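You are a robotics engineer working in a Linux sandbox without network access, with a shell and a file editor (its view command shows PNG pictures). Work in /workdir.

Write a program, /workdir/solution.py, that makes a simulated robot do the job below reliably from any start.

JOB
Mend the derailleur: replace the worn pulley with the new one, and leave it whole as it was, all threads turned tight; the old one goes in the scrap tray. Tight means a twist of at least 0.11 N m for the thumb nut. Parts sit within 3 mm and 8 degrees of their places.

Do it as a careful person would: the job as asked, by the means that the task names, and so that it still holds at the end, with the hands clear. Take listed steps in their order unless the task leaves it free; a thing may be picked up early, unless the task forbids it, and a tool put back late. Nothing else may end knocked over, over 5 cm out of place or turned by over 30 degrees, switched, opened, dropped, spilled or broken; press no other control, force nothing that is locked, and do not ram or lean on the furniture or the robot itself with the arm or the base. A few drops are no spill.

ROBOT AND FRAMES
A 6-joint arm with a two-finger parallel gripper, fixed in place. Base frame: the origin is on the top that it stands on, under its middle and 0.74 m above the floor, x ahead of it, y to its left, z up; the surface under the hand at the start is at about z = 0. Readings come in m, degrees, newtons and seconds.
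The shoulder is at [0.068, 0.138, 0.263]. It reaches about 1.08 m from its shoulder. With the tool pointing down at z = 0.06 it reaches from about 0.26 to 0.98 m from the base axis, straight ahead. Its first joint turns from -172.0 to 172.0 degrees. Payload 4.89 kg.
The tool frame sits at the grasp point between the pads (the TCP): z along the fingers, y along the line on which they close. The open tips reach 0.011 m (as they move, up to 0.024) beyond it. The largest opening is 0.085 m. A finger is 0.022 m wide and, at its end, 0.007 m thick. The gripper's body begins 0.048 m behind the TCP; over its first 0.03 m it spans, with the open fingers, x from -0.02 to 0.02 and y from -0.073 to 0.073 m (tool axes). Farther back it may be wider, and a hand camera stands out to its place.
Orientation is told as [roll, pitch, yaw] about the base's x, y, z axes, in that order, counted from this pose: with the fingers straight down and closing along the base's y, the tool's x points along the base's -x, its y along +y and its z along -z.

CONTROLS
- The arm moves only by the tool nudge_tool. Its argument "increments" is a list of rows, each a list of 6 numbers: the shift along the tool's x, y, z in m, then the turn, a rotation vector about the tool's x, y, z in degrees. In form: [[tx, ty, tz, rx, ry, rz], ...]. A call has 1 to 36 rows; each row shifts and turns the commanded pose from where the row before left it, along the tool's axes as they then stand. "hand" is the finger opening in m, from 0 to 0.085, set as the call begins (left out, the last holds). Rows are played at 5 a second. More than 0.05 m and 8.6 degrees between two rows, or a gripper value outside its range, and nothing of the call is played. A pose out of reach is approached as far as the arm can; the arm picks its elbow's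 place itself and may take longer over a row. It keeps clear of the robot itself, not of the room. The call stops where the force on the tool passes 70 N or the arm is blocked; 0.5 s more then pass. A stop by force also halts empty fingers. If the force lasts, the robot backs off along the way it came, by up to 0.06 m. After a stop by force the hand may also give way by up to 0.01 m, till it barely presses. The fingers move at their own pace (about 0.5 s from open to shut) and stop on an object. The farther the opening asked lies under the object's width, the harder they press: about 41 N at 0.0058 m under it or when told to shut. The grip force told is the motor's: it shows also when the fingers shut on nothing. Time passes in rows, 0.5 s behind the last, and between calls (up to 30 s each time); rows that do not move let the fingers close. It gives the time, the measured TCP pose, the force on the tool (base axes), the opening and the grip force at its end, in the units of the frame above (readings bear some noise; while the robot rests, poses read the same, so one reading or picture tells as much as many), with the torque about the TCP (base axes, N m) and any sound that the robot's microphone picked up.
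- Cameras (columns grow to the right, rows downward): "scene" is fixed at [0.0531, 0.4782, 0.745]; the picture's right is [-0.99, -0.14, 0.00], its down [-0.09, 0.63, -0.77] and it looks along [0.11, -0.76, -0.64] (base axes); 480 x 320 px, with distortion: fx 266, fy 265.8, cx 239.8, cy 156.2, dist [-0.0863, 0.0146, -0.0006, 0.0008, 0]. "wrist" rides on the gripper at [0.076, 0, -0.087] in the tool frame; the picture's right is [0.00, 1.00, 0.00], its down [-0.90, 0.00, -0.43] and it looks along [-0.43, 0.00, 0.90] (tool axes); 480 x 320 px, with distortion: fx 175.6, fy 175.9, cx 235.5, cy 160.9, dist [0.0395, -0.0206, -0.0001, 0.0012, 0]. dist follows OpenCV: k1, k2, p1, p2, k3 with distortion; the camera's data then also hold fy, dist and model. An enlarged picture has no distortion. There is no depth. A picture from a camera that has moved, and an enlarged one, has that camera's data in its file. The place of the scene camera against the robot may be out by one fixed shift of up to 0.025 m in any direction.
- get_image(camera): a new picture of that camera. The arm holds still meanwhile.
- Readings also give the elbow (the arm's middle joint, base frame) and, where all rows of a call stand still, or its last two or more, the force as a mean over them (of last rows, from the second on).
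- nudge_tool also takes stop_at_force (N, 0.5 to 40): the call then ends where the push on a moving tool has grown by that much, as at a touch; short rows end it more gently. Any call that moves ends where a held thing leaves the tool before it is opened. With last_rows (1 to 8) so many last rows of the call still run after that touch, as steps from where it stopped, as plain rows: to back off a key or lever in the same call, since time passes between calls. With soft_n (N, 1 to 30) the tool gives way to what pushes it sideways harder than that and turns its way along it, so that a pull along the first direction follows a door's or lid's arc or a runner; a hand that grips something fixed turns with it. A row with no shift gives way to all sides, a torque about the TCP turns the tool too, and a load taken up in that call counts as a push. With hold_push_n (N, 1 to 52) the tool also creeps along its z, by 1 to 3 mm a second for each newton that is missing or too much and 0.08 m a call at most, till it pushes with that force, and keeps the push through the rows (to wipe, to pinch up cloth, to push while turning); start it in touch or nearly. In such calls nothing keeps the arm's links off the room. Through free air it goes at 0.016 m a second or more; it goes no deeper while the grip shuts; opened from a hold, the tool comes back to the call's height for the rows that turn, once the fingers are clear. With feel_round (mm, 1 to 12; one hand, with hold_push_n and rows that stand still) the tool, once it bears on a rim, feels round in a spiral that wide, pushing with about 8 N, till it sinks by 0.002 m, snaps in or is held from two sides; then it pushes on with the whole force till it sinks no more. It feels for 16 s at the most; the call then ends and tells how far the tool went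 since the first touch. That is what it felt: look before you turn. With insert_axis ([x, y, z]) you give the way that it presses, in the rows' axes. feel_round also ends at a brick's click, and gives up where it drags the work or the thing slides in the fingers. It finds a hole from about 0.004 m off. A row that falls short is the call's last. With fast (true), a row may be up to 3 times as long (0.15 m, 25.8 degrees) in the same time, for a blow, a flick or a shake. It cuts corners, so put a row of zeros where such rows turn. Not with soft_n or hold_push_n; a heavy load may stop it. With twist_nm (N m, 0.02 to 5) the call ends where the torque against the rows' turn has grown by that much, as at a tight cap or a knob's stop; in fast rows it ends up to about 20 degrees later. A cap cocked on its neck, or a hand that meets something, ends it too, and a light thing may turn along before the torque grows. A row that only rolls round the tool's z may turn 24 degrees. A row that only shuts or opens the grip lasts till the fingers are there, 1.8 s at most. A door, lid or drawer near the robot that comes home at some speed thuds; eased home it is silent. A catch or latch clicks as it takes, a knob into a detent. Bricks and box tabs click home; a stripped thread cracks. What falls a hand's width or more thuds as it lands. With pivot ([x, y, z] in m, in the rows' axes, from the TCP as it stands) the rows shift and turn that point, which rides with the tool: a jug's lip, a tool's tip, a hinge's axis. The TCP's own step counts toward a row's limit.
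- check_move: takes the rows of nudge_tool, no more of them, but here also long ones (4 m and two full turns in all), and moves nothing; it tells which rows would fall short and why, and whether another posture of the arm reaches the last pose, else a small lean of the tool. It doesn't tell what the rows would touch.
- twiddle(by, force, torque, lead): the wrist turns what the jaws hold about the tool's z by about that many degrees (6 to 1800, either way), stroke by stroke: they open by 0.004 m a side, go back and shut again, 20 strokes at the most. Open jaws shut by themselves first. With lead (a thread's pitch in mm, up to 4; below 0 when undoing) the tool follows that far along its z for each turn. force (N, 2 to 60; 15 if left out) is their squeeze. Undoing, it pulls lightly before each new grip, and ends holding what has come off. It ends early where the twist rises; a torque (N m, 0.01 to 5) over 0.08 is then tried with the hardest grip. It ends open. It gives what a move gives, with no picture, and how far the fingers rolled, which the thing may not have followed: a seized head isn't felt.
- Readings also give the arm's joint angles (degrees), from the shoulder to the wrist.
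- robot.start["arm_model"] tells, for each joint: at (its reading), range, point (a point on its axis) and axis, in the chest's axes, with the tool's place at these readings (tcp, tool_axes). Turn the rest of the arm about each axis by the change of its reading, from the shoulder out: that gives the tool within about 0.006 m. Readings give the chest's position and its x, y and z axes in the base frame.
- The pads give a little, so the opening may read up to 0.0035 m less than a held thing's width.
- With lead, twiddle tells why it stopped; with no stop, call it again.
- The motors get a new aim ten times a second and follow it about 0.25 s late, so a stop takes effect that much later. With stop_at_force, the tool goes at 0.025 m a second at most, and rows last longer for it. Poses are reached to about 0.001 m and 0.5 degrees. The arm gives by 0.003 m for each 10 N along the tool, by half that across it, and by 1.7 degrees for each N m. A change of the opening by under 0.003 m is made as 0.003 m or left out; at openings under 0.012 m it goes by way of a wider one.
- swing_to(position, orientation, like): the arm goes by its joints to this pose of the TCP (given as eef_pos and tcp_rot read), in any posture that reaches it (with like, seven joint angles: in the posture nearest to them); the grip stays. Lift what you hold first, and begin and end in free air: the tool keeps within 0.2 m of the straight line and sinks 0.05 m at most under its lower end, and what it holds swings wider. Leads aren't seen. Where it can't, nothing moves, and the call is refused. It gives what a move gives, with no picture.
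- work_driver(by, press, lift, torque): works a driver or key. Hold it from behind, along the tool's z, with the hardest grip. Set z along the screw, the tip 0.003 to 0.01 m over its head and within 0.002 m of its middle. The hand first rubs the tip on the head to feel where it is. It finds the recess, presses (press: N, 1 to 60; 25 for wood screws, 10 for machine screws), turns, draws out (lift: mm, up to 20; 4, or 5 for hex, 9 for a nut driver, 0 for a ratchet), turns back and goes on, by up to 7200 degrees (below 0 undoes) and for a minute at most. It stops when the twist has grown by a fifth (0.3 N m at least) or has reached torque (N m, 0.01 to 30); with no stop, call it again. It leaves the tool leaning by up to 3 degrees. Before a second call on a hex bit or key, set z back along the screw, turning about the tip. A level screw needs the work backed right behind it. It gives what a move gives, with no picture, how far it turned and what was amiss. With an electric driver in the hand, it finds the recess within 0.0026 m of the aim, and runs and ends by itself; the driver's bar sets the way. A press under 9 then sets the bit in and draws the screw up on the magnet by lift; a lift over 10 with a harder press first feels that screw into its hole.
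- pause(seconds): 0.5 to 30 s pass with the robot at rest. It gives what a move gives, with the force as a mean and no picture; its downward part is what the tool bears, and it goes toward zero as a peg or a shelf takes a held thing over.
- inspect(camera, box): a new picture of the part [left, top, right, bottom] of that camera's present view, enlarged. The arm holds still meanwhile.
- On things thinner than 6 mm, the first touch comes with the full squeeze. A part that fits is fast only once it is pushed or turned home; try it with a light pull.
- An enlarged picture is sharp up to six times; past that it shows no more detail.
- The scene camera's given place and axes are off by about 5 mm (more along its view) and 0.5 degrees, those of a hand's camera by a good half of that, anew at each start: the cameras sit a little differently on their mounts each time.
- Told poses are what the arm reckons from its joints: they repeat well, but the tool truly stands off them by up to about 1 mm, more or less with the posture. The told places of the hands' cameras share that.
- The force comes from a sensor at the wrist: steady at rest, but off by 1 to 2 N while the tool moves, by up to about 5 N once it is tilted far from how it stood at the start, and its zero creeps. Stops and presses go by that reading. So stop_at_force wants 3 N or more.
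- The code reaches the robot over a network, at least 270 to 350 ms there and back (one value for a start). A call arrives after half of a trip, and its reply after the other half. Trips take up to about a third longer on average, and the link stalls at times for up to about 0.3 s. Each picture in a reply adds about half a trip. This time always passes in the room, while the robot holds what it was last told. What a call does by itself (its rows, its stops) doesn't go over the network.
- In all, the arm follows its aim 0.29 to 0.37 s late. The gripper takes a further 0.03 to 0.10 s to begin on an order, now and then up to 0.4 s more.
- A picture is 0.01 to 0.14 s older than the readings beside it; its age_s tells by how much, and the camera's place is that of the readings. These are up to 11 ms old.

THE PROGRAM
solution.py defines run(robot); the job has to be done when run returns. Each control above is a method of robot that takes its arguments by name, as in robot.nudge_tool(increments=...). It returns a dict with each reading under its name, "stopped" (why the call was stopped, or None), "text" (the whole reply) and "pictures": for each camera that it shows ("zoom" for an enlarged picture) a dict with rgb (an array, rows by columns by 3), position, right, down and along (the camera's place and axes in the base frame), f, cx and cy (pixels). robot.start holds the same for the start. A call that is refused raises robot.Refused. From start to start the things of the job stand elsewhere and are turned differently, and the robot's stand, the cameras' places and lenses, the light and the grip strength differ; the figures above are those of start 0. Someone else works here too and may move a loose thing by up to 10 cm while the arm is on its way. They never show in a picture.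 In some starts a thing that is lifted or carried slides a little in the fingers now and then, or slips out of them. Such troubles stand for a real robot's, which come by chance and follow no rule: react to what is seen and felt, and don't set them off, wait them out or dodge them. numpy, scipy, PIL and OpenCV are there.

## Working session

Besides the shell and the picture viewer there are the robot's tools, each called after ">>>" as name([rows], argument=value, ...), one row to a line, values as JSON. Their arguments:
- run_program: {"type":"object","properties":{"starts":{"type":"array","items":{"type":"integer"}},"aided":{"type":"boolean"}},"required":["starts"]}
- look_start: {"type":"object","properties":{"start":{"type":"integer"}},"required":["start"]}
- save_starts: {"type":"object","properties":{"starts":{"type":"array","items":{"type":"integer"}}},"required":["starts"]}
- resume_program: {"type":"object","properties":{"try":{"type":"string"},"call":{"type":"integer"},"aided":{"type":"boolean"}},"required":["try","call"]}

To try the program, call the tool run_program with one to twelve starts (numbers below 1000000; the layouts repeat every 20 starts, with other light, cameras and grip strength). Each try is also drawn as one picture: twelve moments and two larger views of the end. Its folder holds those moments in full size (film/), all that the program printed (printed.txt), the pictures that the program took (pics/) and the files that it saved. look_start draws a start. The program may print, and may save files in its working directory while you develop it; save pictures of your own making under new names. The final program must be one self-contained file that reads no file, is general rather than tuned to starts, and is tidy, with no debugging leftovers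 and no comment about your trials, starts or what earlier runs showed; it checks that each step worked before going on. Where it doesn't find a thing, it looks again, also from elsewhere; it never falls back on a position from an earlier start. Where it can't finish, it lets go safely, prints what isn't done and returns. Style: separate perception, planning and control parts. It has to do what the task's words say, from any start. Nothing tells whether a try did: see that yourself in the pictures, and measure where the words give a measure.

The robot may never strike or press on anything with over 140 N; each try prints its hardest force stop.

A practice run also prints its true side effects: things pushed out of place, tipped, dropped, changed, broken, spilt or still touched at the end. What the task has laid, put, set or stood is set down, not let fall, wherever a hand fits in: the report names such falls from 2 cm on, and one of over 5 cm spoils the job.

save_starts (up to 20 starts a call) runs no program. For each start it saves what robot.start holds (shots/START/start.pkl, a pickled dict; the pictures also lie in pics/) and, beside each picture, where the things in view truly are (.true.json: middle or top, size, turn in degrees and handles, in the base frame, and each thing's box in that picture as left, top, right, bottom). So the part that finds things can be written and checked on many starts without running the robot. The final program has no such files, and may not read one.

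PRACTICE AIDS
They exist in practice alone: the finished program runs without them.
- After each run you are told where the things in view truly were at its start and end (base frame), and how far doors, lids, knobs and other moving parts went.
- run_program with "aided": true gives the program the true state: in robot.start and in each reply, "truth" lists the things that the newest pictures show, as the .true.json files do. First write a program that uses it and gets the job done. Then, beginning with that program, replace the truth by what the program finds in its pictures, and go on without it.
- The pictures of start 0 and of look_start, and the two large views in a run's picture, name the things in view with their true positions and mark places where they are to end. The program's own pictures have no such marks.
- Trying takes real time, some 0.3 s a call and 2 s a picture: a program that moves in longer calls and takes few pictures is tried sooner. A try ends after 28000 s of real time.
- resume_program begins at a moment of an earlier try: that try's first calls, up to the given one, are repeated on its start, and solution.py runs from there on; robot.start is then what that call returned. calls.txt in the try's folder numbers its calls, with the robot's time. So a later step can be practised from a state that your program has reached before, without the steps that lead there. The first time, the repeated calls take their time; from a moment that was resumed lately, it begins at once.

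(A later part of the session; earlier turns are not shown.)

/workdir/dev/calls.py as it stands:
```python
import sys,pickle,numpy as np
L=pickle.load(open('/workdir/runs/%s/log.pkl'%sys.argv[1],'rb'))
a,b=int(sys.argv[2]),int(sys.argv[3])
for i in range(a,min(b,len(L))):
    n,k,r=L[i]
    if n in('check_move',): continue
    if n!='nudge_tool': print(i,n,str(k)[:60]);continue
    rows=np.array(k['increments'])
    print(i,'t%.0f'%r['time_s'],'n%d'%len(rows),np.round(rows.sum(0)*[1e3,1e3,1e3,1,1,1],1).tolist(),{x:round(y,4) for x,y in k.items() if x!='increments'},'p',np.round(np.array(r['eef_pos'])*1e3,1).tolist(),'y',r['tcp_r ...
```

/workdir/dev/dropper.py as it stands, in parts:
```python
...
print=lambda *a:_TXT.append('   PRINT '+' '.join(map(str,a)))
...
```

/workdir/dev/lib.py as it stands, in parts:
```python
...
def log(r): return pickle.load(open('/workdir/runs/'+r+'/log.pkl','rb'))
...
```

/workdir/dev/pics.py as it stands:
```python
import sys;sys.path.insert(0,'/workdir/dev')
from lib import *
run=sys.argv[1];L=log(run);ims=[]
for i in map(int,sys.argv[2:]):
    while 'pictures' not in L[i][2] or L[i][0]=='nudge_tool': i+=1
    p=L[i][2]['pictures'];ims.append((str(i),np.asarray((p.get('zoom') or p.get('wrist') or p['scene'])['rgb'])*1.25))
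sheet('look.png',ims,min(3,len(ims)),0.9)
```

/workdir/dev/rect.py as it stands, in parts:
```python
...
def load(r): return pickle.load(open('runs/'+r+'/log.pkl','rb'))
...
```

```bash
cd /workdir; python dev/pics.py 025_start235 138 177 192 207 237 369; python dev/calls.py 025_start235 178 188 | cut -c1-210; python dev/calls.py 025_start235 208 218 | cut -c1-210; python - <<'E'
import pickle
L=pickle.load(open('/workdir/runs/025_start235/log.pkl','rb'));last=None
for i,(n,k,r) in enumerate(L):
    for t in r.get('truth',[]):
        if t['name']=='leaflet' and 'centre' in t and t['centre']!=last: last=t['centre'];print(i,n,{a:b for a,b in t.items() if a!='box'},r.get('eef_pos'),r.get('tcp_rot'))
E
```

```text
180 t824 n5 [74.9, -1.0, 38.9, 0.0, 0.0, -1.7] {'hand': 0.034} p [419.0, -350.6, 59.9] y -42.9 F [-0.7, -0.5, -0.4] T [0.07, -0.09, -0.01] w 0.0343 g 0.1  
181 t827 n8 [0.0, 0.0, 28.9, 0.0, 0.0, 0.0] {'stop_at_force': 6} p [419.4, -350.8, 30.6] y -42.9 F [-0.6, -0.8, -0.6] T [0.1, -0.07, 0.0] w 0.0343 g 0.1  
182 t828 n2 [0.0, 0.0, 0.0, 0.0, 0.0, 0.0] {'hand': 0.0} p [419.5, -350.8, 30.9] y -42.9 F [-0.4, -0.1, 0.5] T [0.07, -0.11, 0.0] w 0.0026 g 30.4  
183 t830 n2 [0.0, 0.0, 0.0, 0.0, 0.0, 0.0] {'hand': 0.013} p [419.5, -350.8, 30.9] y -42.9 F [-0.7, -0.3, -0.4] T [0.04, -0.08, 0.01] w 0.0129 g 0.0  
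184 t832 n5 [0.0, 14.0, 0.0, 0.0, 0.0, 0.0] {'stop_at_force': 6} p [428.7, -340.7, 31.4] y -43.0 F [-1.0, -0.8, 2.4] T [-0.05, -0.03, -0.03] w 0.0132 g 0.8  
185 t834 n6 [0.0, 0.0, -18.0, 0.0, 0.0, 0.0] {'stop_at_force': 9} p [428.7, -340.5, 48.3] y -42.9 F [0.1, -0.8, -0.9] T [0.1, 0.01, -0.02] w 0.0129 g 0.1  
186 t836 n3 [0.0, 0.0, -35.9, 0.0, 0.0, 0.0] {} p [429.1, -340.1, 85.1] y -42.9 F [-0.7, -0.6, -0.9] T [0.08, -0.08, -0.02] w 0.0129 g 0.1  
210 t868 n1 [6.9, -0.5, 26.0, 0.0, 0.0, 2.0] {'hand': 0.034} p [480.5, -389.1, 72.3] y -49.3 F [-0.6, -0.2, -0.2] T [0.04, -0.09, 0.0] w 0.034 g 0.1  
211 t871 n11 [0.0, 0.0, 41.8, 0.0, 0.0, 0.0] {'stop_at_force': 6} p [480.5, -389.1, 30.5] y -49.3 F [-0.4, 0.0, -0.2] T [-0.02, -0.05, 0.0] w 0.034 g 0.0  
212 t872 n2 [0.0, 0.0, 0.0, 0.0, 0.0, 0.0] {'hand': 0.0} p [480.5, -389.1, 30.5] y -49.3 F [-0.5, 0.2, -0.3] T [-0.04, -0.07, -0.01] w 0.0026 g 29.5  
213 t874 n2 [0.0, 0.0, 0.0, 0.0, 0.0, 0.0] {'hand': 0.013} p [480.5, -389.1, 30.5] y -49.3 F [0.1, -0.5, -0.3] T [0.07, 0.01, -0.01] w 0.0129 g 0.0  
214 t876 n5 [0.0, 14.0, 0.0, 0.0, 0.0, 0.0] {'stop_at_force': 6} p [490.5, -380.2, 31.4] y -49.3 F [-1.6, -0.5, 0.8] T [0.0, -0.12, -0.01] w 0.0132 g 0.8  
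215 t878 n6 [0.0, 0.0, -18.0, 0.0, 0.0, 0.0] {'stop_at_force': 9} p [490.7, -379.9, 48.7] y -49.3 F [-0.2, 0.0, -1.1] T [-0.01, -0.03, -0.02] w 0.0129 g 0.1  
216 t880 n1 [0.0, 0.0, -10.3, 0.0, 0.0, 0.0] {} p [490.7, -380.1, 58.8] y -49.3 F [-0.1, -0.3, -1.5] T [0.05, 0.0, -0.01] w 0.0129 g 0.1  
0 start {'name': 'leaflet', 'centre': [0.188, -0.478, 0.133], 'size': [0.42, 0.193, 0.265], 'yaw': 139.0, 'tilt': 0, 'foot_top_z': [0.0, 0.265]} [0.4466, -0.4311, 0.0871] [0.0, 0.0, -45.4]
309 nudge_tool {'name': 'leaflet', 'centre': [0.187, -0.48, 0.133], 'size': [0.42, 0.193, 0.265], 'yaw': 138.0, 'tilt': 0, 'foot_top_z': [0.0, 0.265]} [0.3732, -0.6021, 0.2127] [-0.2, 0.1, -49.1]
```

View /workdir/pics/look.png

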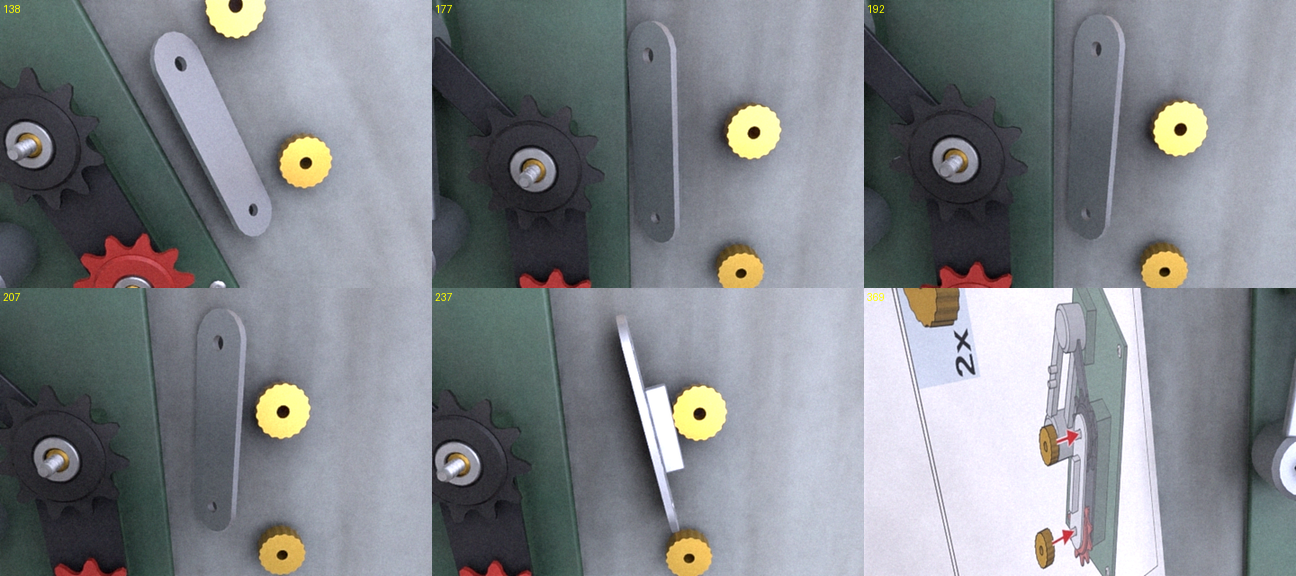

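```bash
cd /workdir && wc -l src/*.py && cat dev/build.py && ls
```

```text
   75 src/a_head.py
  180 src/b_things.py
   90 src/c_view.py
   89 src/d_fit.py
  291 src/e_search.py
  341 src/f_plan.py
  191 src/g_control.py
  612 src/h_job.py
 1869 total
import glob,sys
src=''.join(open(f).read() for f in sorted(glob.glob('/workdir/src/[a-z]_*.py')))
if 'final' not in sys.argv:
    src+=open('/workdir/dev/suffix.py').read()
    for f in sys.argv[1:]: src+=open(f).read()
compile(src,'solution.py','exec');open('/workdir/solution.py','w').write(src);print(src.count('\n'),'lines')
dev
pics
runs
shots
solution.py
src
start0
```

```bash
cd /workdir && cat src/a_head.py src/b_things.py src/c_view.py
```

```text
"""Replace the worn pulley of a derailleur cage.

The two thumb nuts and the cage plate come off and are parked on the bench, the worn pulley is
laid in the scrap tray, the new one goes on its stud, and plate and nuts go back, turned tight.

The file has four parts: what the things measure, perception, planning and control.
Lengths are in metres, angles in degrees, and places in the robot's base frame.
"""
from dataclasses import dataclass

import cv2
import numpy as np
from scipy import ndimage
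from scipy.optimize import least_squares
from scipy.spatial.transform import Rotation

UP = np.array([0.0, 0.0, 1.0])


def heading(yaw):
    return np.array([np.cos(np.radians(yaw)), np.sin(np.radians(yaw)), 0.0])


def bearing(vector):
    return float(np.degrees(np.arctan2(vector[1], vector[0])))


def turned(axis, angle):
    return Rotation.from_euler(axis, angle, degrees=True).as_matrix()


def wrap(angle, period=360.0):
    return (angle + period / 2) % period - period / 2


def at_height(point, z):
    return np.array([point[0], point[1], z], float)


def apart(a, b):
    """Level distance between two places."""
    return float(np.hypot(a[0] - b[0], a[1] - b[1]))


@dataclass
class Pose:
    """A frame: its origin, and its axes as the columns of a matrix."""
    place: np.ndarray
    axes: np.ndarray

    @staticmethod
    def level(place, yaw=0.0):
        return Pose(np.array(place, float), turned('z', yaw))

    @property
    def yaw(self):
        return bearing(self.axes[:, 0])

    @property
    def tilt(self):
        return float(np.degrees(np.arccos(np.clip(self.axes[2, 2], -1, 1))))

    def outward(self, points):
        return np.asarray(points) @ self.axes.T + self.place

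    def inward(self, points):
        return (np.asarray(points) - self.place) @ self.axes

    def relative_to(self, frame):
        return Pose(frame.inward(self.place), frame.axes.T @ self.axes)

    def carried_by(self, frame):
        return Pose(frame.outward(self.place), frame.axes @ self.axes)


# ======================================================================================
# What the things measure
# ======================================================================================

# The hand, in the tool frame.
TOOL_DOWN = np.diag([-1.0, 1.0, -1.0])
WIDEST = 0.085
CAMERA_BOX = ((0.05, -0.025, -0.11), (0.102, 0.025, -0.068))


def finger_reach(opening):
    """How far the fingertips reach beyond the TCP; they swing forward as they close."""
    return np.sqrt(0.0575 ** 2 - (opening / 2 - 0.0055) ** 2) - 0.033


def hand_boxes(opening):
    """Boxes in the tool frame that enclose palm, links and fingers."""
    tip, pad = finger_reach(opening), opening / 2
    side = [(0.0115, pad - 0.0002, pad + 0.0075, tip - 0.04, tip),
            (0.008, pad + 0.004, pad + 0.016, tip - 0.04, tip - 0.011)]
    for share in np.linspace(0, 1, 5):
        z = np.interp(share, (0, 1), (tip - 0.045, -0.075))
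        side.append((0.016 + 0.004 * share, np.interp(share, (0, 1), (pad + 0.001, 0.007)),
                     np.interp(share, (0, 1), (pad + 0.02, 0.06)), z - 0.008, z + 0.006))
    boxes = [((-0.035, -0.04, -0.14), (0.035, 0.04, -0.07))]
    for x, inner, outer, back, front in side:
        boxes += [((-x, inner, back), (x, outer, front)), ((-x, -outer, back), (x, -inner, front))]
    return np.array(boxes)


# The derailleur on its stand, in a frame under the middle of the cage with x along the cage.
STUDS = np.array([(0.034, 0.0, 0.0), (-0.034, 0.0, 0.0)])
STUD_TOP = 0.056
PULLEY_SEAT, PLATE_SEAT, NUT_SEAT = 0.038, 0.049, 0.052     # heights of the parts' middles
THREAD_START = 0.057                                        # the same of a nut that is just free
THREAD_PITCH = 0.0008
COLLAR_RADIUS = 0.006                                       # under a nut's knob
PLATE_CORE = -0.0045                                        # the plate's sheet, from the middle of sheet and rib
STAND_MIDDLE, STAND_SIZE, STAND_TOP = np.array([-0.016, -0.021, 0.0]), (0.186, 0.104), 0.005
DERAILLEUR_BARS = (                                         # two ends, radius and height
    ((-0.034, 0.0), (0.034, 0.0), 0.016, 0.033),
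    ((0.003, -0.057), (-0.075, -0.045), 0.015, 0.053),
    ((-0.075, -0.045), (-0.034, 0.0), 0.012, 0.036),
    ((0.034, 0.0), (0.034, 0.0), 0.004, STUD_TOP),
    ((-0.034, 0.0), (-0.034, 0.0), 0.004, STUD_TOP))
LINKAGE_MIDDLE = np.array([-0.036, -0.051, 0.05])           # a steel bar, much like the plate to look at
TRAY_SIZE, TRAY_FLOOR, TRAY_RIM = (0.117, 0.087), 0.004, 0.028

# Colour weights under which an edge shows as a fall from the thing to what lies beside it.
BRASS = np.array([0.4, 0.6, -1.0])
RED = np.array([1.0, -0.6, -0.4])
RUST = np.array([1.6, -0.8, -0.8])
STEEL = np.array([-0.3, 0.3, 1.0])
PAPER = np.array([0.8, 0.5, -0.3])


@dataclass
class Outline:
    """Points along a thing's upright walls, in its own frame."""
    points: np.ndarray      # x, y
    normals: np.ndarray     # x, y, out of the material
    levels: np.ndarray      # z of the wall's upper and lower edge
    weights: np.ndarray     # colour weights
    one_way: np.ndarray     # whether the colour always falls outward
    solid: np.ndarray       # whether the wall counts to the thing, or only its nearer edge shows

    @staticmethod
    def along(loop, levels, weights, one_way=True, solid=False, hole=False):
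        """From a closed counter-clockwise loop."""
        run = np.roll(loop, -1, 0) - np.roll(loop, 1, 0)
        normals = np.stack([run[:, 1], -run[:, 0]], 1) / np.linalg.norm(run, axis=1, keepdims=True)
        count = len(loop)
        return Outline(loop, -normals if hole else normals, np.tile(levels, (count, 1)),
                       np.tile(weights, (count, 1)), np.full(count, one_way), np.full(count, solid))

    def __add__(self, other):
        return Outline(*(np.concatenate(pair) for pair in zip(vars(self).values(), vars(other).values())))

    def only(self, keep):
        return Outline(*(values[keep] for values in vars(self).values()))


def round_loop(radius, count, centre=(0.0, 0.0)):
    """A loop whose radius is a number or a function of the angle."""
    angles = (np.arange(count) + 0.5) * 360 / count
    radii = radius(angles) if callable(radius) else radius
    return np.stack([radii * np.cos(np.radians(angles)), radii * np.sin(np.radians(angles))], 1) + centre


def oblong_loop(length, width, corner, count):
    """A rectangle with rounded corners, evenly sampled."""
    arc = round_loop(corner, 80)
    loop = arc + np.sign(arc) * (length / 2 - corner, width / 2 - corner)
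    loop = np.vstack([loop, loop[:1]])
    way = np.concatenate([[0], np.cumsum(np.linalg.norm(np.diff(loop, axis=0), axis=1))])
    stops = np.arange(count) * way[-1] / count
    return np.stack([np.interp(stops, way, loop[:, k]) for k in (0, 1)], 1)


def raised(loop, z):
    return np.column_stack([loop, np.full(len(loop), z)])


def nut_outline():
    """A fluted knob over a short collar."""
    flutes = round_loop(lambda angle: 0.01078 + 0.00027 * np.cos(np.radians(18 * angle)), 144)
    return (Outline.along(flutes, (0.006, -0.004), BRASS, solid=True)
            + Outline.along(round_loop(0.00272, 24), (0.006, -0.006), BRASS, hole=True))


def pulley_outline(colour, bush_radius, bush_top, bush_colour):
    def tooth(angle):
        return np.interp(np.abs(wrap(angle, 360 / 11)), (0, 2, 4, 6, 8, 10, 16.4),
                         (0.0252, 0.02493, 0.02408, 0.02273, 0.02083, 0.01998, 0.019))
    teeth = Outline.along(round_loop(tooth, 264), (0.001, -0.001), colour, solid=True)
    return (teeth.only(np.linalg.norm(teeth.points, axis=1) > 0.0203)
            + Outline.along(round_loop(bush_radius, 40), (bush_top, -bush_top), bush_colour))


def plate_outline():
    """A flat bar with two holes; its middle lies in the rib on top of it."""
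    faces = (-0.003, -0.006)
    outline = Outline.along(oblong_loop(0.0917, 0.0239, 0.01195, 140), faces, STEEL, one_way=False)
    for stud in STUDS:
        outline += Outline.along(round_loop(0.00275, 20, stud[:2]), faces, STEEL, one_way=False, hole=True)
    return outline


def tray_outline():
    """The rim, and the label on the floor."""
    return (Outline.along(oblong_loop(*TRAY_SIZE, 0.01, 110), (TRAY_RIM,) * 2, STEEL, one_way=False)
            + Outline.along(oblong_loop(0.0705, 0.019, 0.0005, 70), (TRAY_FLOOR,) * 2, PAPER))


@dataclass(eq=False)
class Kind:
    """A sort of part. Its frame lies in its middle, with z along its bore."""
    outline: Outline
    period: float           # turn after which the outline repeats
    colour: str
    skin: np.ndarray        # level points that show that colour
    length: float
    width: float
    height: float
    grip_width: float
    grip_depth: float       # how far under the middle the fingertips go
    grip_yaws: np.ndarray   # tool yaws, against the part's, at which the pads bear evenly

    @property
    def round(self):
        return self.length == self.width

    def hull(self):
        loop = oblong_loop(self.length, self.width, self.width / 2, 36)
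        return np.vstack([raised(loop * share, side * self.height / 2)
                          for side in (-1, 1) for share in (1.0, 0.6, 0.2)])


def pulley(colour, outline):
    return Kind(outline, 360 / 11, colour, round_loop(0.014, 16), 0.05, 0.05, 0.01,
                0.0485, 0.004, 90 + np.arange(22) * 180 / 11)


NUT = Kind(nut_outline(), 20.0, 'brass', round_loop(0.0065, 16), 0.022, 0.022, 0.012,
           0.0216, 0.003, np.arange(18) * 20.0)
NEW_PULLEY = pulley('red', pulley_outline(RED, 0.0085, 0.0034, -RED))
WORN_PULLEY = pulley('rust', pulley_outline(RUST, 0.008, 0.004, RUST))
PLATE = Kind(plate_outline(), 180.0, 'steel', oblong_loop(0.08, 0.016, 0.008, 24), 0.092, 0.024, 0.012,
             0.006, 0.002, np.array([0.0, 180.0]))
TRAY = tray_outline()


@dataclass(eq=False)
class Part:
    name: str
    kind: Kind
    pose: Pose = None       # where it was last seen or left
    stud: int = None        # the stud that it belongs on; the plate goes on both


# ======================================================================================
# Perception
# ======================================================================================

class View:
    """One picture, its camera's geometry and, for the wrist camera, the hand that shows in it."""

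    def __init__(self, picture, tool=None, opening=0.0, mount=None, white=1.0):
        self.rgb = (np.asarray(picture['rgb']) / white).astype(np.float32)
        self.camera = Pose(np.array(picture['position'], float),
                           np.array([picture[k] for k in ('right', 'down', 'along')], float).T)
        self.focal = np.array([picture['f'], picture.get('fy') or picture['f']], float)
        self.middle = np.array([picture['cx'], picture['cy']], float)
        lens = picture.get('dist')
        self.lens = np.zeros(5) if lens is None else np.array(lens, float)
        self.tool, self.opening = tool, opening
        if mount is not None:
            self.camera = remounted(self.camera, tool, mount)

    def project(self, points):
        """Pixels of points, and whether each falls inside the picture."""
        local = self.camera.inward(points)
        depth = np.maximum(local[..., 2], 1e-3)
        x, y = local[..., 0] / depth, local[..., 1] / depth
        r2 = np.minimum(x * x + y * y, 3.0)
        k1, k2, p1, p2, k3 = self.lens[:5]
        gain = 1 + r2 * (k1 + r2 * (k2 + r2 * k3))
        pixels = np.stack([x * gain + 2 * p1 * x * y + p2 * (r2 + 2 * x * x),
                           y * gain + 2 * p2 * x * y + p1 * (r2 + 2 * y * y)], -1)
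        pixels = pixels * self.focal + self.middle
        last = np.array(self.rgb.shape[1::-1]) - 2
        return pixels, (r2 < 3.0) & np.all((pixels >= 1) & (pixels <= last), -1)

    def shows(self, points):
        """Whether each point is in the picture and not behind the hand."""
        seen = self.project(points)[1]
        if self.tool is None:
            return seen
        start = self.tool.inward(self.camera.place)
        ray = self.tool.inward(points) - start
        ray = np.where(np.abs(ray) < 1e-9, 1e-9, ray)
        for low, high in hand_boxes(self.opening):
            a, b = (low - start) / ray, (high - start) / ray
            enter, leave = np.minimum(a, b).max(-1), np.maximum(a, b).min(-1)
            seen &= ~((enter < leave) & (enter < 1) & (leave > 0))
        return seen

    def colours(self, pixels, blur=0.0):
        image = cv2.GaussianBlur(self.rgb, (0, 0), blur) if blur else self.rgb
        return cv2.remap(image, pixels.astype(np.float32), None, cv2.INTER_LINEAR,
                         borderMode=cv2.BORDER_REPLICATE)

    def pixel_size(self, point):
        return float(self.camera.inward(point)[2] / self.focal[0])

    def from_above(self, grid, z):
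        """The picture redrawn on a level grid at height z, and the cells that it shows."""
        points = grid.points(z)
        shrink = grid.step / max(self.pixel_size(at_height(grid.centre, z)), 1e-5)
        return self.colours(self.project(points)[0], np.clip(0.4 * shrink, 0.5, 3)), self.shows(points)


def remounted(camera, tool, mount):
    """The camera's pose after a shift (m) and a turn (rad) on its mount, both in tool axes."""
    turn = Rotation.from_rotvec(tool.axes @ mount[3:]).as_matrix()
    return Pose(camera.place + tool.axes @ mount[:3], turn @ camera.axes)


class Grid:
    """A square of level cells; the first index runs along x, the second along y."""

    def __init__(self, centre, half, step):
        self.centre, self.step, self.half = np.array(centre[:2], float), step, int(round(half / step))

    def points(self, z=0.0):
        ticks = np.arange(-self.half, self.half + 1) * self.step
        x, y = np.meshgrid(ticks + self.centre[0], ticks + self.centre[1], indexing='ij')
        return np.stack([x, y, np.full_like(x, z)], -1)

    def place(self, cell, z):
        return at_height(self.centre + (np.asarray(cell) - self.half) * self.step, z)

    def cells(self, points):
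        return (np.asarray(points)[..., :2] - self.centre) / self.step + self.half

    def read(self, values, points):
        cells = np.clip(np.round(self.cells(points)), 0, 2 * self.half).astype(int)
        return values[cells[..., 0], cells[..., 1]]
```

```bash
cd /workdir && cat src/d_fit.py src/e_search.py
```

```text
@dataclass
class Fit:
    pose: Pose
    support: float      # share of the outline in view that has an edge under it
    seen: float         # share of the outline that is in view


def outline_in_view(outline, pose, view):
    """The outline's edges that show in this view, as points in the thing's frame."""
    eye = pose.inward(view.camera.place)
    near, far = outline.levels.T[::1 if eye[2] > 0 else -1]
    facing = outline.solid & (np.sum(outline.normals * (eye[:2] - outline.points), 1) > 0)
    return np.column_stack([outline.points, np.where(facing, far, near)])


def nearest_edges(outline, pose, view, image, reach):
    """Looks across each outline point for its edge: gives the points, the directions looked
    along, the edges' pixels and their heights in grey levels (zero where none is in view)."""
    own = outline_in_view(outline, pose, view)
    points = pose.outward(own)
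    pixels = view.project(points)[0]
    run = np.column_stack([-outline.normals[:, 1], outline.normals[:, 0], np.zeros(len(own))])
    along = view.project(pose.outward(own + 1e-4 * run))[0] - pixels
    along /= np.linalg.norm(along, axis=1, keepdims=True) + 1e-12
    across = np.stack([-along[:, 1], along[:, 0]], 1) * np.sign(pose.inward(view.camera.place)[2])

    span = max(reach / view.pixel_size(pose.place), 2.5)
    steps = np.arange(-np.ceil(span) - 2, np.ceil(span) + 3)
    lines = pixels[:, None] + steps[None, :, None] * across[:, None]
    colours = cv2.remap(image, lines.astype(np.float32), None, cv2.INTER_LINEAR,
                        borderMode=cv2.BORDER_REPLICATE)
    profile = np.einsum('nsc,nc->ns', colours, outline.weights)
    fall = profile[:, :-2] - profile[:, 2:]
    fall = np.where(outline.one_way[:, None], fall, np.abs(fall))
    before, here, after = fall[:, :-2], fall[:, 1:-1], fall[:, 2:]
    peaks = np.where((here >= before) & (here > after), np.maximum(here, 0), 0)
    best = np.argmax(np.sqrt(peaks) * np.exp(-(steps[2:-2] / span) ** 2), 1)
    pick = np.arange(len(own)), best
    bend = np.minimum(before[pick] - 2 * here[pick] + after[pick], -1e-6)
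    offset = steps[2:-2][best] + np.clip(0.5 * (before[pick] - after[pick]) / bend, -0.5, 0.5)
    shown = view.shows(points)
    return own, across, pixels + offset[:, None] * across, np.where(shown, peaks[pick], 0), shown


def fit_outline(outline, views, guess, slack, reach, axes=np.eye(3)):
    """Moves an outline from the guess onto the edges in the views.

    slack tells how far the guess may be off (three shifts and three turns about the given axes),
    and reach how far from the outline edges are looked for at first."""
    slack = np.concatenate([slack[:3], np.radians(slack[3:])])
    images = [cv2.GaussianBlur(view.rgb, (0, 0), 1.0) for view in views]

    def moved(change):
        change = change * slack
        turn = Rotation.from_rotvec(axes @ change[3:]).as_matrix()
        return Pose(guess.place + axes @ change[:3], turn @ guess.axes)

    def misses(change, found):
        pose = moved(change)
        return np.concatenate([np.sum((view.project(pose.outward(own))[0] - edge) * across, 1)
                               * view.pixel_size(guess.place)
                               for view, (own, across, edge, _, _) in zip(views, found)])

    fine = np.concatenate([np.full(len(outline.points), max(0.00015, 0.6 * view.pixel_size(guess.place)))
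                           for view in views])
    change = np.zeros(6)
    for span in np.geomspace(reach, 0.0006, 7):
        found = [nearest_edges(outline, moved(change), view, image, span)
                 for view, image in zip(views, images)]
        height = np.concatenate([f[3] for f in found])
        miss = misses(change, found)
        slope = np.stack([(misses(change + 1e-3 * unit, found) - miss) / 1e-3 for unit in np.eye(6)], 1)
        trust = np.clip((height - 1.0) / 5.0, 0, 1) * 0.15 / fine ** 2
        step = np.zeros(6)
        for _ in range(5):
            weight = trust / (1 + ((miss + slope @ step) / np.maximum(fine, span / 4)) ** 2) ** 2
            step = np.linalg.solve(slope.T @ (slope * weight[:, None]) + np.eye(6),
                                   -slope.T @ (weight * miss) - change)
        change = change + step
    shown = np.concatenate([f[4] for f in found])
    held = (np.abs(misses(change, found)) < 2 * fine) & (height > 2.0)
    return Fit(moved(change), held.sum() / max(shown.sum(), 1), shown.mean())


def best_fit(outline, views, guesses, slack, reach, axes=np.eye(3)):
    return max((fit_outline(outline, views, guess, slack, reach, axes) for guess in guesses),
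               key=lambda fit: fit.support * np.sqrt(fit.seen))


def tints(colours):
    """How much redder and how much bluer than green each colour is, as log ratios."""
    logs = np.log(colours + 5.0)
    return logs[..., 0] - logs[..., 1], logs[..., 2] - logs[..., 1]


def has_colour(colours, name):
    """Which of the colours, balanced so that the bench is grey, belong to a material."""
    red, blue = tints(colours)
    return {'brass': (blue < -0.23) & (red > 0.0) & (red < -0.62 * blue),
            'red': (red > 0.42) & (blue > -0.45 * red),
            'rust': (red > 0.11) & (red < 0.36) & (blue < -0.06) & (blue > -0.34),
            'green': (red < -0.055) & (blue < 0.0),
            'steel': (np.abs(red) < 0.12) & (np.abs(blue - 0.05) < 0.12)}[name]


def bench_white(view, grid):
    """The bench's colour cast in this camera: the commonest of the greyish colours."""
    colours, shown = view.from_above(grid, 0.0)
    logs = np.log(colours[shown & (colours.min(-1) > 45) & (colours.max(-1) < 235)] + 5.0)
    casts, cast = logs - logs.mean(1, keepdims=True), np.array([0.0, 0.03, -0.03])
    for width in np.geomspace(0.08, 0.025, 8):
        near = np.exp(-np.sum((casts - cast) ** 2, 1) / width ** 2)
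        cast = (near @ casts + cast) / (near.sum() + 1)
    return np.exp(cast)


def disc(radius, grid):
    size = 2 * int(round(radius / grid.step)) + 1
    return cv2.getStructuringElement(cv2.MORPH_ELLIPSE, (size, size))


def opened(mask, radius, grid):
    """The mask without what is narrower than a disc of this radius."""
    return cv2.morphologyEx(mask.astype(np.uint8), cv2.MORPH_OPEN, disc(radius, grid)) > 0


def bare_bench(view, grid):
    """The cells that this view shows as bare bench: its largest stretch of even grey."""
    colours, shown = view.from_above(grid, 0.0)
    red, blue = tints(cv2.GaussianBlur(colours, (0, 0), 0.004 / grid.step))
    light = np.log(cv2.GaussianBlur(colours.mean(-1), (0, 0), 0.002 / grid.step) + 10)
    even = np.hypot(*np.gradient(light)) / grid.step < 14
    grey = shown & even & (np.abs(red) < 0.04) & (np.abs(blue) < 0.045) & (colours.max(-1) < 245)
    marks, _ = ndimage.label(~grey, np.ones((3, 3)))
    grey |= np.bincount(marks.ravel())[marks] * grid.step ** 2 < 0.00025
    stretches, count = ndimage.label(opened(grey, 0.008, grid))
    if not count:
        return np.zeros_like(grey)
    return stretches == 1 + np.argmax(np.bincount(stretches.ravel())[1:])


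def correlate(values, grid, points, weights):
    """For each cell, the weighted sum of the values at the points laid out round that cell."""
    cells = np.round(points / grid.step).astype(int)
    half = np.abs(cells).max()
    kernel = np.zeros((2 * half + 1,) * 2, np.float32)
    np.add.at(kernel, tuple((cells + half).T), weights)
    return cv2.filter2D(values.astype(np.float32), -1, kernel, borderType=cv2.BORDER_CONSTANT)


def best_places(scores, yaws, grid, z, least, spacing):
    """The peaks of a stack of score maps, best first, as pairs of score and pose."""
    top = cv2.GaussianBlur(np.max(scores, 0), (0, 0), 0.6)
    found = []
    while top.max() >= least and len(found) < 8:
        cell = np.unravel_index(np.argmax(top), top.shape)
        yaw = yaws[int(np.argmax([score[cell] for score in scores]))]
        found.append((float(top[cell]), Pose.level(grid.place(cell, z), yaw)))
        cv2.circle(top, (int(cell[1]), int(cell[0])), int(spacing / grid.step), -1.0, -1)
    return found


def match_patch(view, grid, z, colour, inside, outside, yaws, least):
    """Places where the inside points have the colour and the outside points do not."""
    colours, shown = view.from_above(grid, z)
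    mask = has_colour(colours, colour) & shown
    points = np.vstack([inside, outside])
    weights = np.repeat([1 / len(inside), -1 / len(outside)], [len(inside), len(outside)])
    scores = [correlate(mask, grid, points @ turned('z', yaw)[:2, :2].T, weights) for yaw in yaws]
    return best_places(scores, yaws, grid, z, least, np.abs(inside).max() * 1.5)


def edge_flow(view, grid, z):
    """The direction of the edge in each cell, as a complex number of twice its angle and up to unit size."""
    colours, shown = view.from_above(grid, z)
    logs = cv2.GaussianBlur(np.log(colours + 20.0), (0, 0), 0.7)
    flow = 0j
    for channel in (logs.mean(-1), 3 * (logs[..., 2] - logs[..., 1])):
        along_x, along_y = np.gradient(channel)
        flow = flow + (along_x + 1j * along_y) ** 2
    return flow / (np.abs(flow) + 0.015 ** 2) * ndimage.binary_erosion(shown)


def match_edges(view, grid, z, outline, least):
    """Places where the picture has edges that run as the outline does."""
    yaws = np.arange(0, 180, 4.0)
    scores = np.zeros((len(yaws), 2 * grid.half + 1, 2 * grid.half + 1), np.float32)
    for level in np.unique(outline.levels[:, 0]):
        flow, piece = edge_flow(view, grid, z + level), outline.only(outline.levels[:, 0] == level)
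        for score, yaw in zip(scores, yaws):
            points = piece.points @ turned('z', yaw)[:2, :2].T
            runs = ((piece.normals @ (1, 1j)) * np.exp(1j * np.radians(yaw))) ** 2 / len(outline.points)
            score += correlate(flow.real, grid, points, runs.real) + correlate(flow.imag, grid, points, runs.imag)
    return best_places(scores, yaws, grid, z, least, 0.03)


def match_holes(view, grid, z):
    """Places between two dark dots in steel that lie as the plate's holes do."""
    colours, shown = view.from_above(grid, z)
    colours = cv2.GaussianBlur(colours, (0, 0), 0.001 / grid.step)
    light = np.log(colours.mean(-1) + 10)
    ring = disc(0.0065, grid)
    ring[ndimage.binary_erosion(ring)] = 0
    dots = cv2.erode(np.where(has_colour(colours, 'steel') & shown, light, 0), ring) - light
    dots = cv2.dilate(np.clip(dots / 0.15, 0, 1), disc(0.002, grid))
    yaws = np.arange(0, 180, 3.0)
    scores = [correlate(dots, grid, (STUDS @ turned('z', yaw).T)[:, :2], 0.5) for yaw in yaws]
    return best_places(scores, yaws, grid, z, 0.7, 0.03)


def colour_share(view, points, colour):
    """The share of the points in view that have this colour."""
    shown = view.shows(points)
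    matches = has_colour(view.colours(view.project(points[None])[0], 1.0)[0], colour)
    return float((matches & shown).sum() / max(shown.sum(), 1))


def derailleur_sightings(view):
    """Likely frames of the derailleur, best first: a green stand with two brass knobs on it."""
    length, width = STAND_SIZE
    inside = np.vstack([oblong_loop(length - less, width - less, 0.004, 100) for less in (0.008, 0.02)])
    outside = np.vstack([oblong_loop(length + more, width + more, 0.004, 100) for more in (0.016, 0.04)])
    patch = Grid((0, 0), 0.016, 0.002).points(NUT_SEAT).reshape(-1, 3)
    found = []
    for score, stand in match_patch(view, Grid((0, 0), 0.95, 0.005), STAND_TOP, 'green',
                                    inside, outside, np.arange(0, 180, 7.5), 0.22):
        for yaw in (stand.yaw, stand.yaw - 180):
            frame = Pose.level(at_height(stand.place, 0) - turned('z', yaw) @ STAND_MIDDLE, yaw)
            brass = [colour_share(view, frame.outward(stud) + patch, 'brass') for stud in STUDS]
            found.append((score + min(min(brass), 0.25) + min(max(brass), 0.25), frame))
    return sorted(found, key=lambda item: -item[0])


def part_sightings(kind, view, centre, half, z):
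    """Rough poses of whatever looks like such a part, taken to lie at height z."""
    grid = Grid(centre, half, max(0.001, half / 170))
    if not kind.round:
        found = match_edges(view, grid, z, kind.outline, 0.5) + match_holes(view, grid, z)
        return [pose for _, pose in sorted(found, key=lambda item: -item[0])]
    inside = np.vstack([kind.skin * share for share in (0.8, 1.0, 1.2)])
    outside = round_loop(0.85 * kind.width, 48)
    return [pose for _, pose in match_patch(view, grid, z, kind.colour, inside, outside, [0.0], 0.35)]


def tray_sightings(view, centre, half):
    """Poses of what looks like the scrap tray, with the red word or the old pulley in its middle."""
    middle = Grid((0, 0), 0.02, 0.002).points(TRAY_FLOOR).reshape(-1, 3)
    found = []
    for _, pose in match_edges(view, Grid(centre, half, 0.002), 0.0, TRAY, 0.45):
        red, _ = tints(view.colours(view.project(pose.outward(middle)[None])[0]))
        if np.mean(red > 0.08) > 0.03:
            found.append(pose)
    return found


def see_tray(view, guess):
    fit = fit_outline(TRAY, [view], guess, (0.005, 0.005, 0.001, 0.5, 0.5, 5), 0.005)
    return fit.pose if fit.support > 0.45 and fit.seen > 0.25 else None


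def tray_is_at(view, tray):
    """Whether a close view shows the tray's rim where it is thought to be."""
    rim = TRAY.only(TRAY.levels[:, 0] == TRAY_RIM)
    fit = fit_outline(rim, [view], tray, (0.003, 0.003, 0.001, 0.5, 0.5, 3), 0.004)
    return fit.support > 0.55 and apart(fit.pose.place, tray.place) < 0.006


def phases(kind, pose):
    """The pose, turned by steps so that teeth or flutes fall near their places in one of them."""
    count = int(kind.period // 8) if kind.round else 1
    return [Pose(pose.place, pose.axes @ turned('z', kind.period * k / count)) for k in range(count)]


def looks_like(kind, fit, view, support):
    face = kind.outline.levels[0, 0 if fit.pose.inward(view.camera.place)[2] > 0 else 1]
    return (fit.support > support and fit.seen > 0.4
            and colour_share(view, fit.pose.outward(raised(kind.skin, face)), kind.colour) > 0.6)


def contrast(view, lines):
    """How sharply the light changes along most of a bundle of finely sampled lines."""
    light = np.log(view.colours(view.project(lines)[0], 0.7).sum(-1) + 15)
    light = ndimage.uniform_filter1d(light, 5, 0)
    changes = np.abs(light[:, 6:] - light[:, :-6]).max(1)[view.shows(lines).all(1)]
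    return float(np.percentile(changes, 40)) if len(changes) > 4 else np.nan


def ring_contrast(view, pose, radius, z):
    return contrast(view, np.stack([pose.outward(raised(round_loop(radius + step, 72), z))
                                    for step in np.linspace(-0.0012, 0.0012, 25)], 1))


def nut_right_way_round(view, fit):
    """A nut's collar shows as a ring from straight on, and from aslant by where the bore's mouth lies."""
    pose, eye = fit.pose, fit.pose.inward(view.camera.place)
    over = Pose(pose.outward(0.002 * UP), pose.axes @ turned('x', 180))
    rival = fit_outline(NUT.outline, [view], over, (0.002, 0.002, 0.004, 6, 6, 4), 0.0012)
    face = NUT.outline.levels[0, 0 if eye[2] > 0 else 1]
    ring = (ring_contrast(view, pose, COLLAR_RADIUS, face + 0.0015 * np.sign(eye[2]))
            - 1.5 * ring_contrast(view, pose, 0.0085, face))
    if abs(eye[2]) < 0.8 * np.linalg.norm(eye) or np.isnan(ring):
        return rival.pose if rival.support > fit.support + 0.04 else pose
    return pose if (ring > 0.03) == (eye[2] < 0) else rival.pose


def plate_right_way_round(view, fit):
    """The plate's top bears the rib. Overturned, the plate leans on that rib or balances on it."""
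    pose = fit.pose
    xs, ys = np.meshgrid(np.linspace(-0.012, 0.012, 25), np.linspace(-0.006, 0.006, 61), indexing='ij')
    rib = contrast(view, pose.outward(np.stack([xs, ys, np.full_like(xs, PLATE_CORE)], -1)))
    if np.isnan(rib) or (rib > 0.08) == (pose.inward(view.camera.place)[2] > 0):
        return pose
    rolled = [turned('z', pose.yaw) @ turned('x', roll + 180 * (rib <= 0.08)) for roll in (0, -40, 40)]
    guesses = [Pose(pose.outward(PLATE_CORE * UP) - PLATE_CORE * axes[:, 2], axes) for axes in rolled]
    return best_fit(PLATE.outline, [view], guesses, (0.006, 0.006, 0.012, 15, 15, 15), 0.005).pose


def right_way_round(kind, view, fit):
    """The fitted pose with the right face as its top, which an outline alone does not tell."""
    if kind is NUT:
        return nut_right_way_round(view, fit)
    if kind is PLATE:
        return plate_right_way_round(view, fit)
    return Pose(fit.pose.place, fit.pose.axes @ turned('x', 180 * (fit.pose.tilt > 90)))


def see_part(kind, view, guess):
    """The pose of a part that lies about as guessed, or None."""
    fit = best_fit(kind.outline, [view], phases(kind, guess), (0.004, 0.004, 0.006, 6, 6, 8), 0.003)
    return right_way_round(kind, view, fit) if looks_like(kind, fit, view, 0.7) else None


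def see_fallen_part(kind, view, rough):
    """The pose of a part on the line of sight through a rough pose, at any height and tilt, or None."""
    sight = (view.camera.place - rough.place) / (view.camera.place[2] - rough.place[2])
    tilts = [np.eye(3)] + [Rotation.from_rotvec(tilt * heading(rough.yaw + yaw), degrees=True).as_matrix()
                           for tilt in ((25, 55, 90) if kind is NUT else (20, 40)) for yaw in range(0, 360, 45)]
    guesses = [Pose(rough.place + sight * (z - rough.place[2]), tilt @ rough.axes)
               for z in (0.008, 0.03, 0.052) for tilt in tilts]
    fits = [fit_outline(kind.outline, [view], guess, (0.006, 0.006, 0.012, 15, 15, 15), 0.005) for guess in guesses]
    fits.sort(key=lambda fit: -fit.support)
    guesses = [pose for fit in fits[:6] for pose in phases(kind, fit.pose)]
    fit = best_fit(kind.outline, [view], guesses, (0.004, 0.004, 0.008, 10, 10, 10), 0.002)
    return right_way_round(kind, view, fit) if looks_like(kind, fit, view, 0.6) else None


def see_held_part(kind, view, hold):
    """The pose in the tool frame of a part that may have slid or swung between the pads, or None."""
    slack = (0.003, 0.001, 0.003, 2, 8, 8)
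    guesses = phases(kind, hold.carried_by(view.tool))
    fit = best_fit(kind.outline, [view], guesses, slack, 0.003, view.tool.axes)
    if fit.support < 0.75:
        guesses += [pose for slide in (0.0, 0.004) for swing in (-40, -20, -8, 0, 8, 20, 40)
                    for pose in phases(kind, Pose(hold.place + (0, 0, slide),
                                                  turned('y', swing) @ hold.axes).carried_by(view.tool))]
        fit = best_fit(kind.outline, [view], guesses, slack, 0.004, view.tool.axes)
    return fit.pose.relative_to(view.tool) if looks_like(kind, fit, view, 0.55) else None


def solve_mount(sights, frame):
    """The camera's error on its mount and the derailleur's frame, from sights of the two nuts.

    A sight holds the stud's number, the tool's pose, the camera's told pose, and where the nut
    is in the camera's own axes."""
    def misses(unknown):
        mount, moved = unknown[:6], Pose.level(at_height(unknown[6:8], 0), unknown[8])
        errors = [remounted(camera, tool, mount).inward(moved.outward(STUDS[stud] + NUT_SEAT * UP)) - seen
                  for stud, tool, camera, seen in sights]
        return np.concatenate([np.ravel(errors) / 0.0004, mount[:3] / 0.003, mount[3:] / 0.005])

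    start = np.concatenate([np.zeros(6), frame.place[:2], [frame.yaw]])
    best = least_squares(misses, start, loss='soft_l1', x_scale=[0.001] * 8 + [1.0]).x
    return best[:6], Pose.level(at_height(best[6:8], 0), best[8])


def rustiness(view, stud):
    """How much of the pulley on a stud has the colour of rust."""
    return colour_share(view, at_height(stud, 0) + raised(round_loop(0.0185, 48), PULLEY_SEAT + 0.002), 'rust')
```

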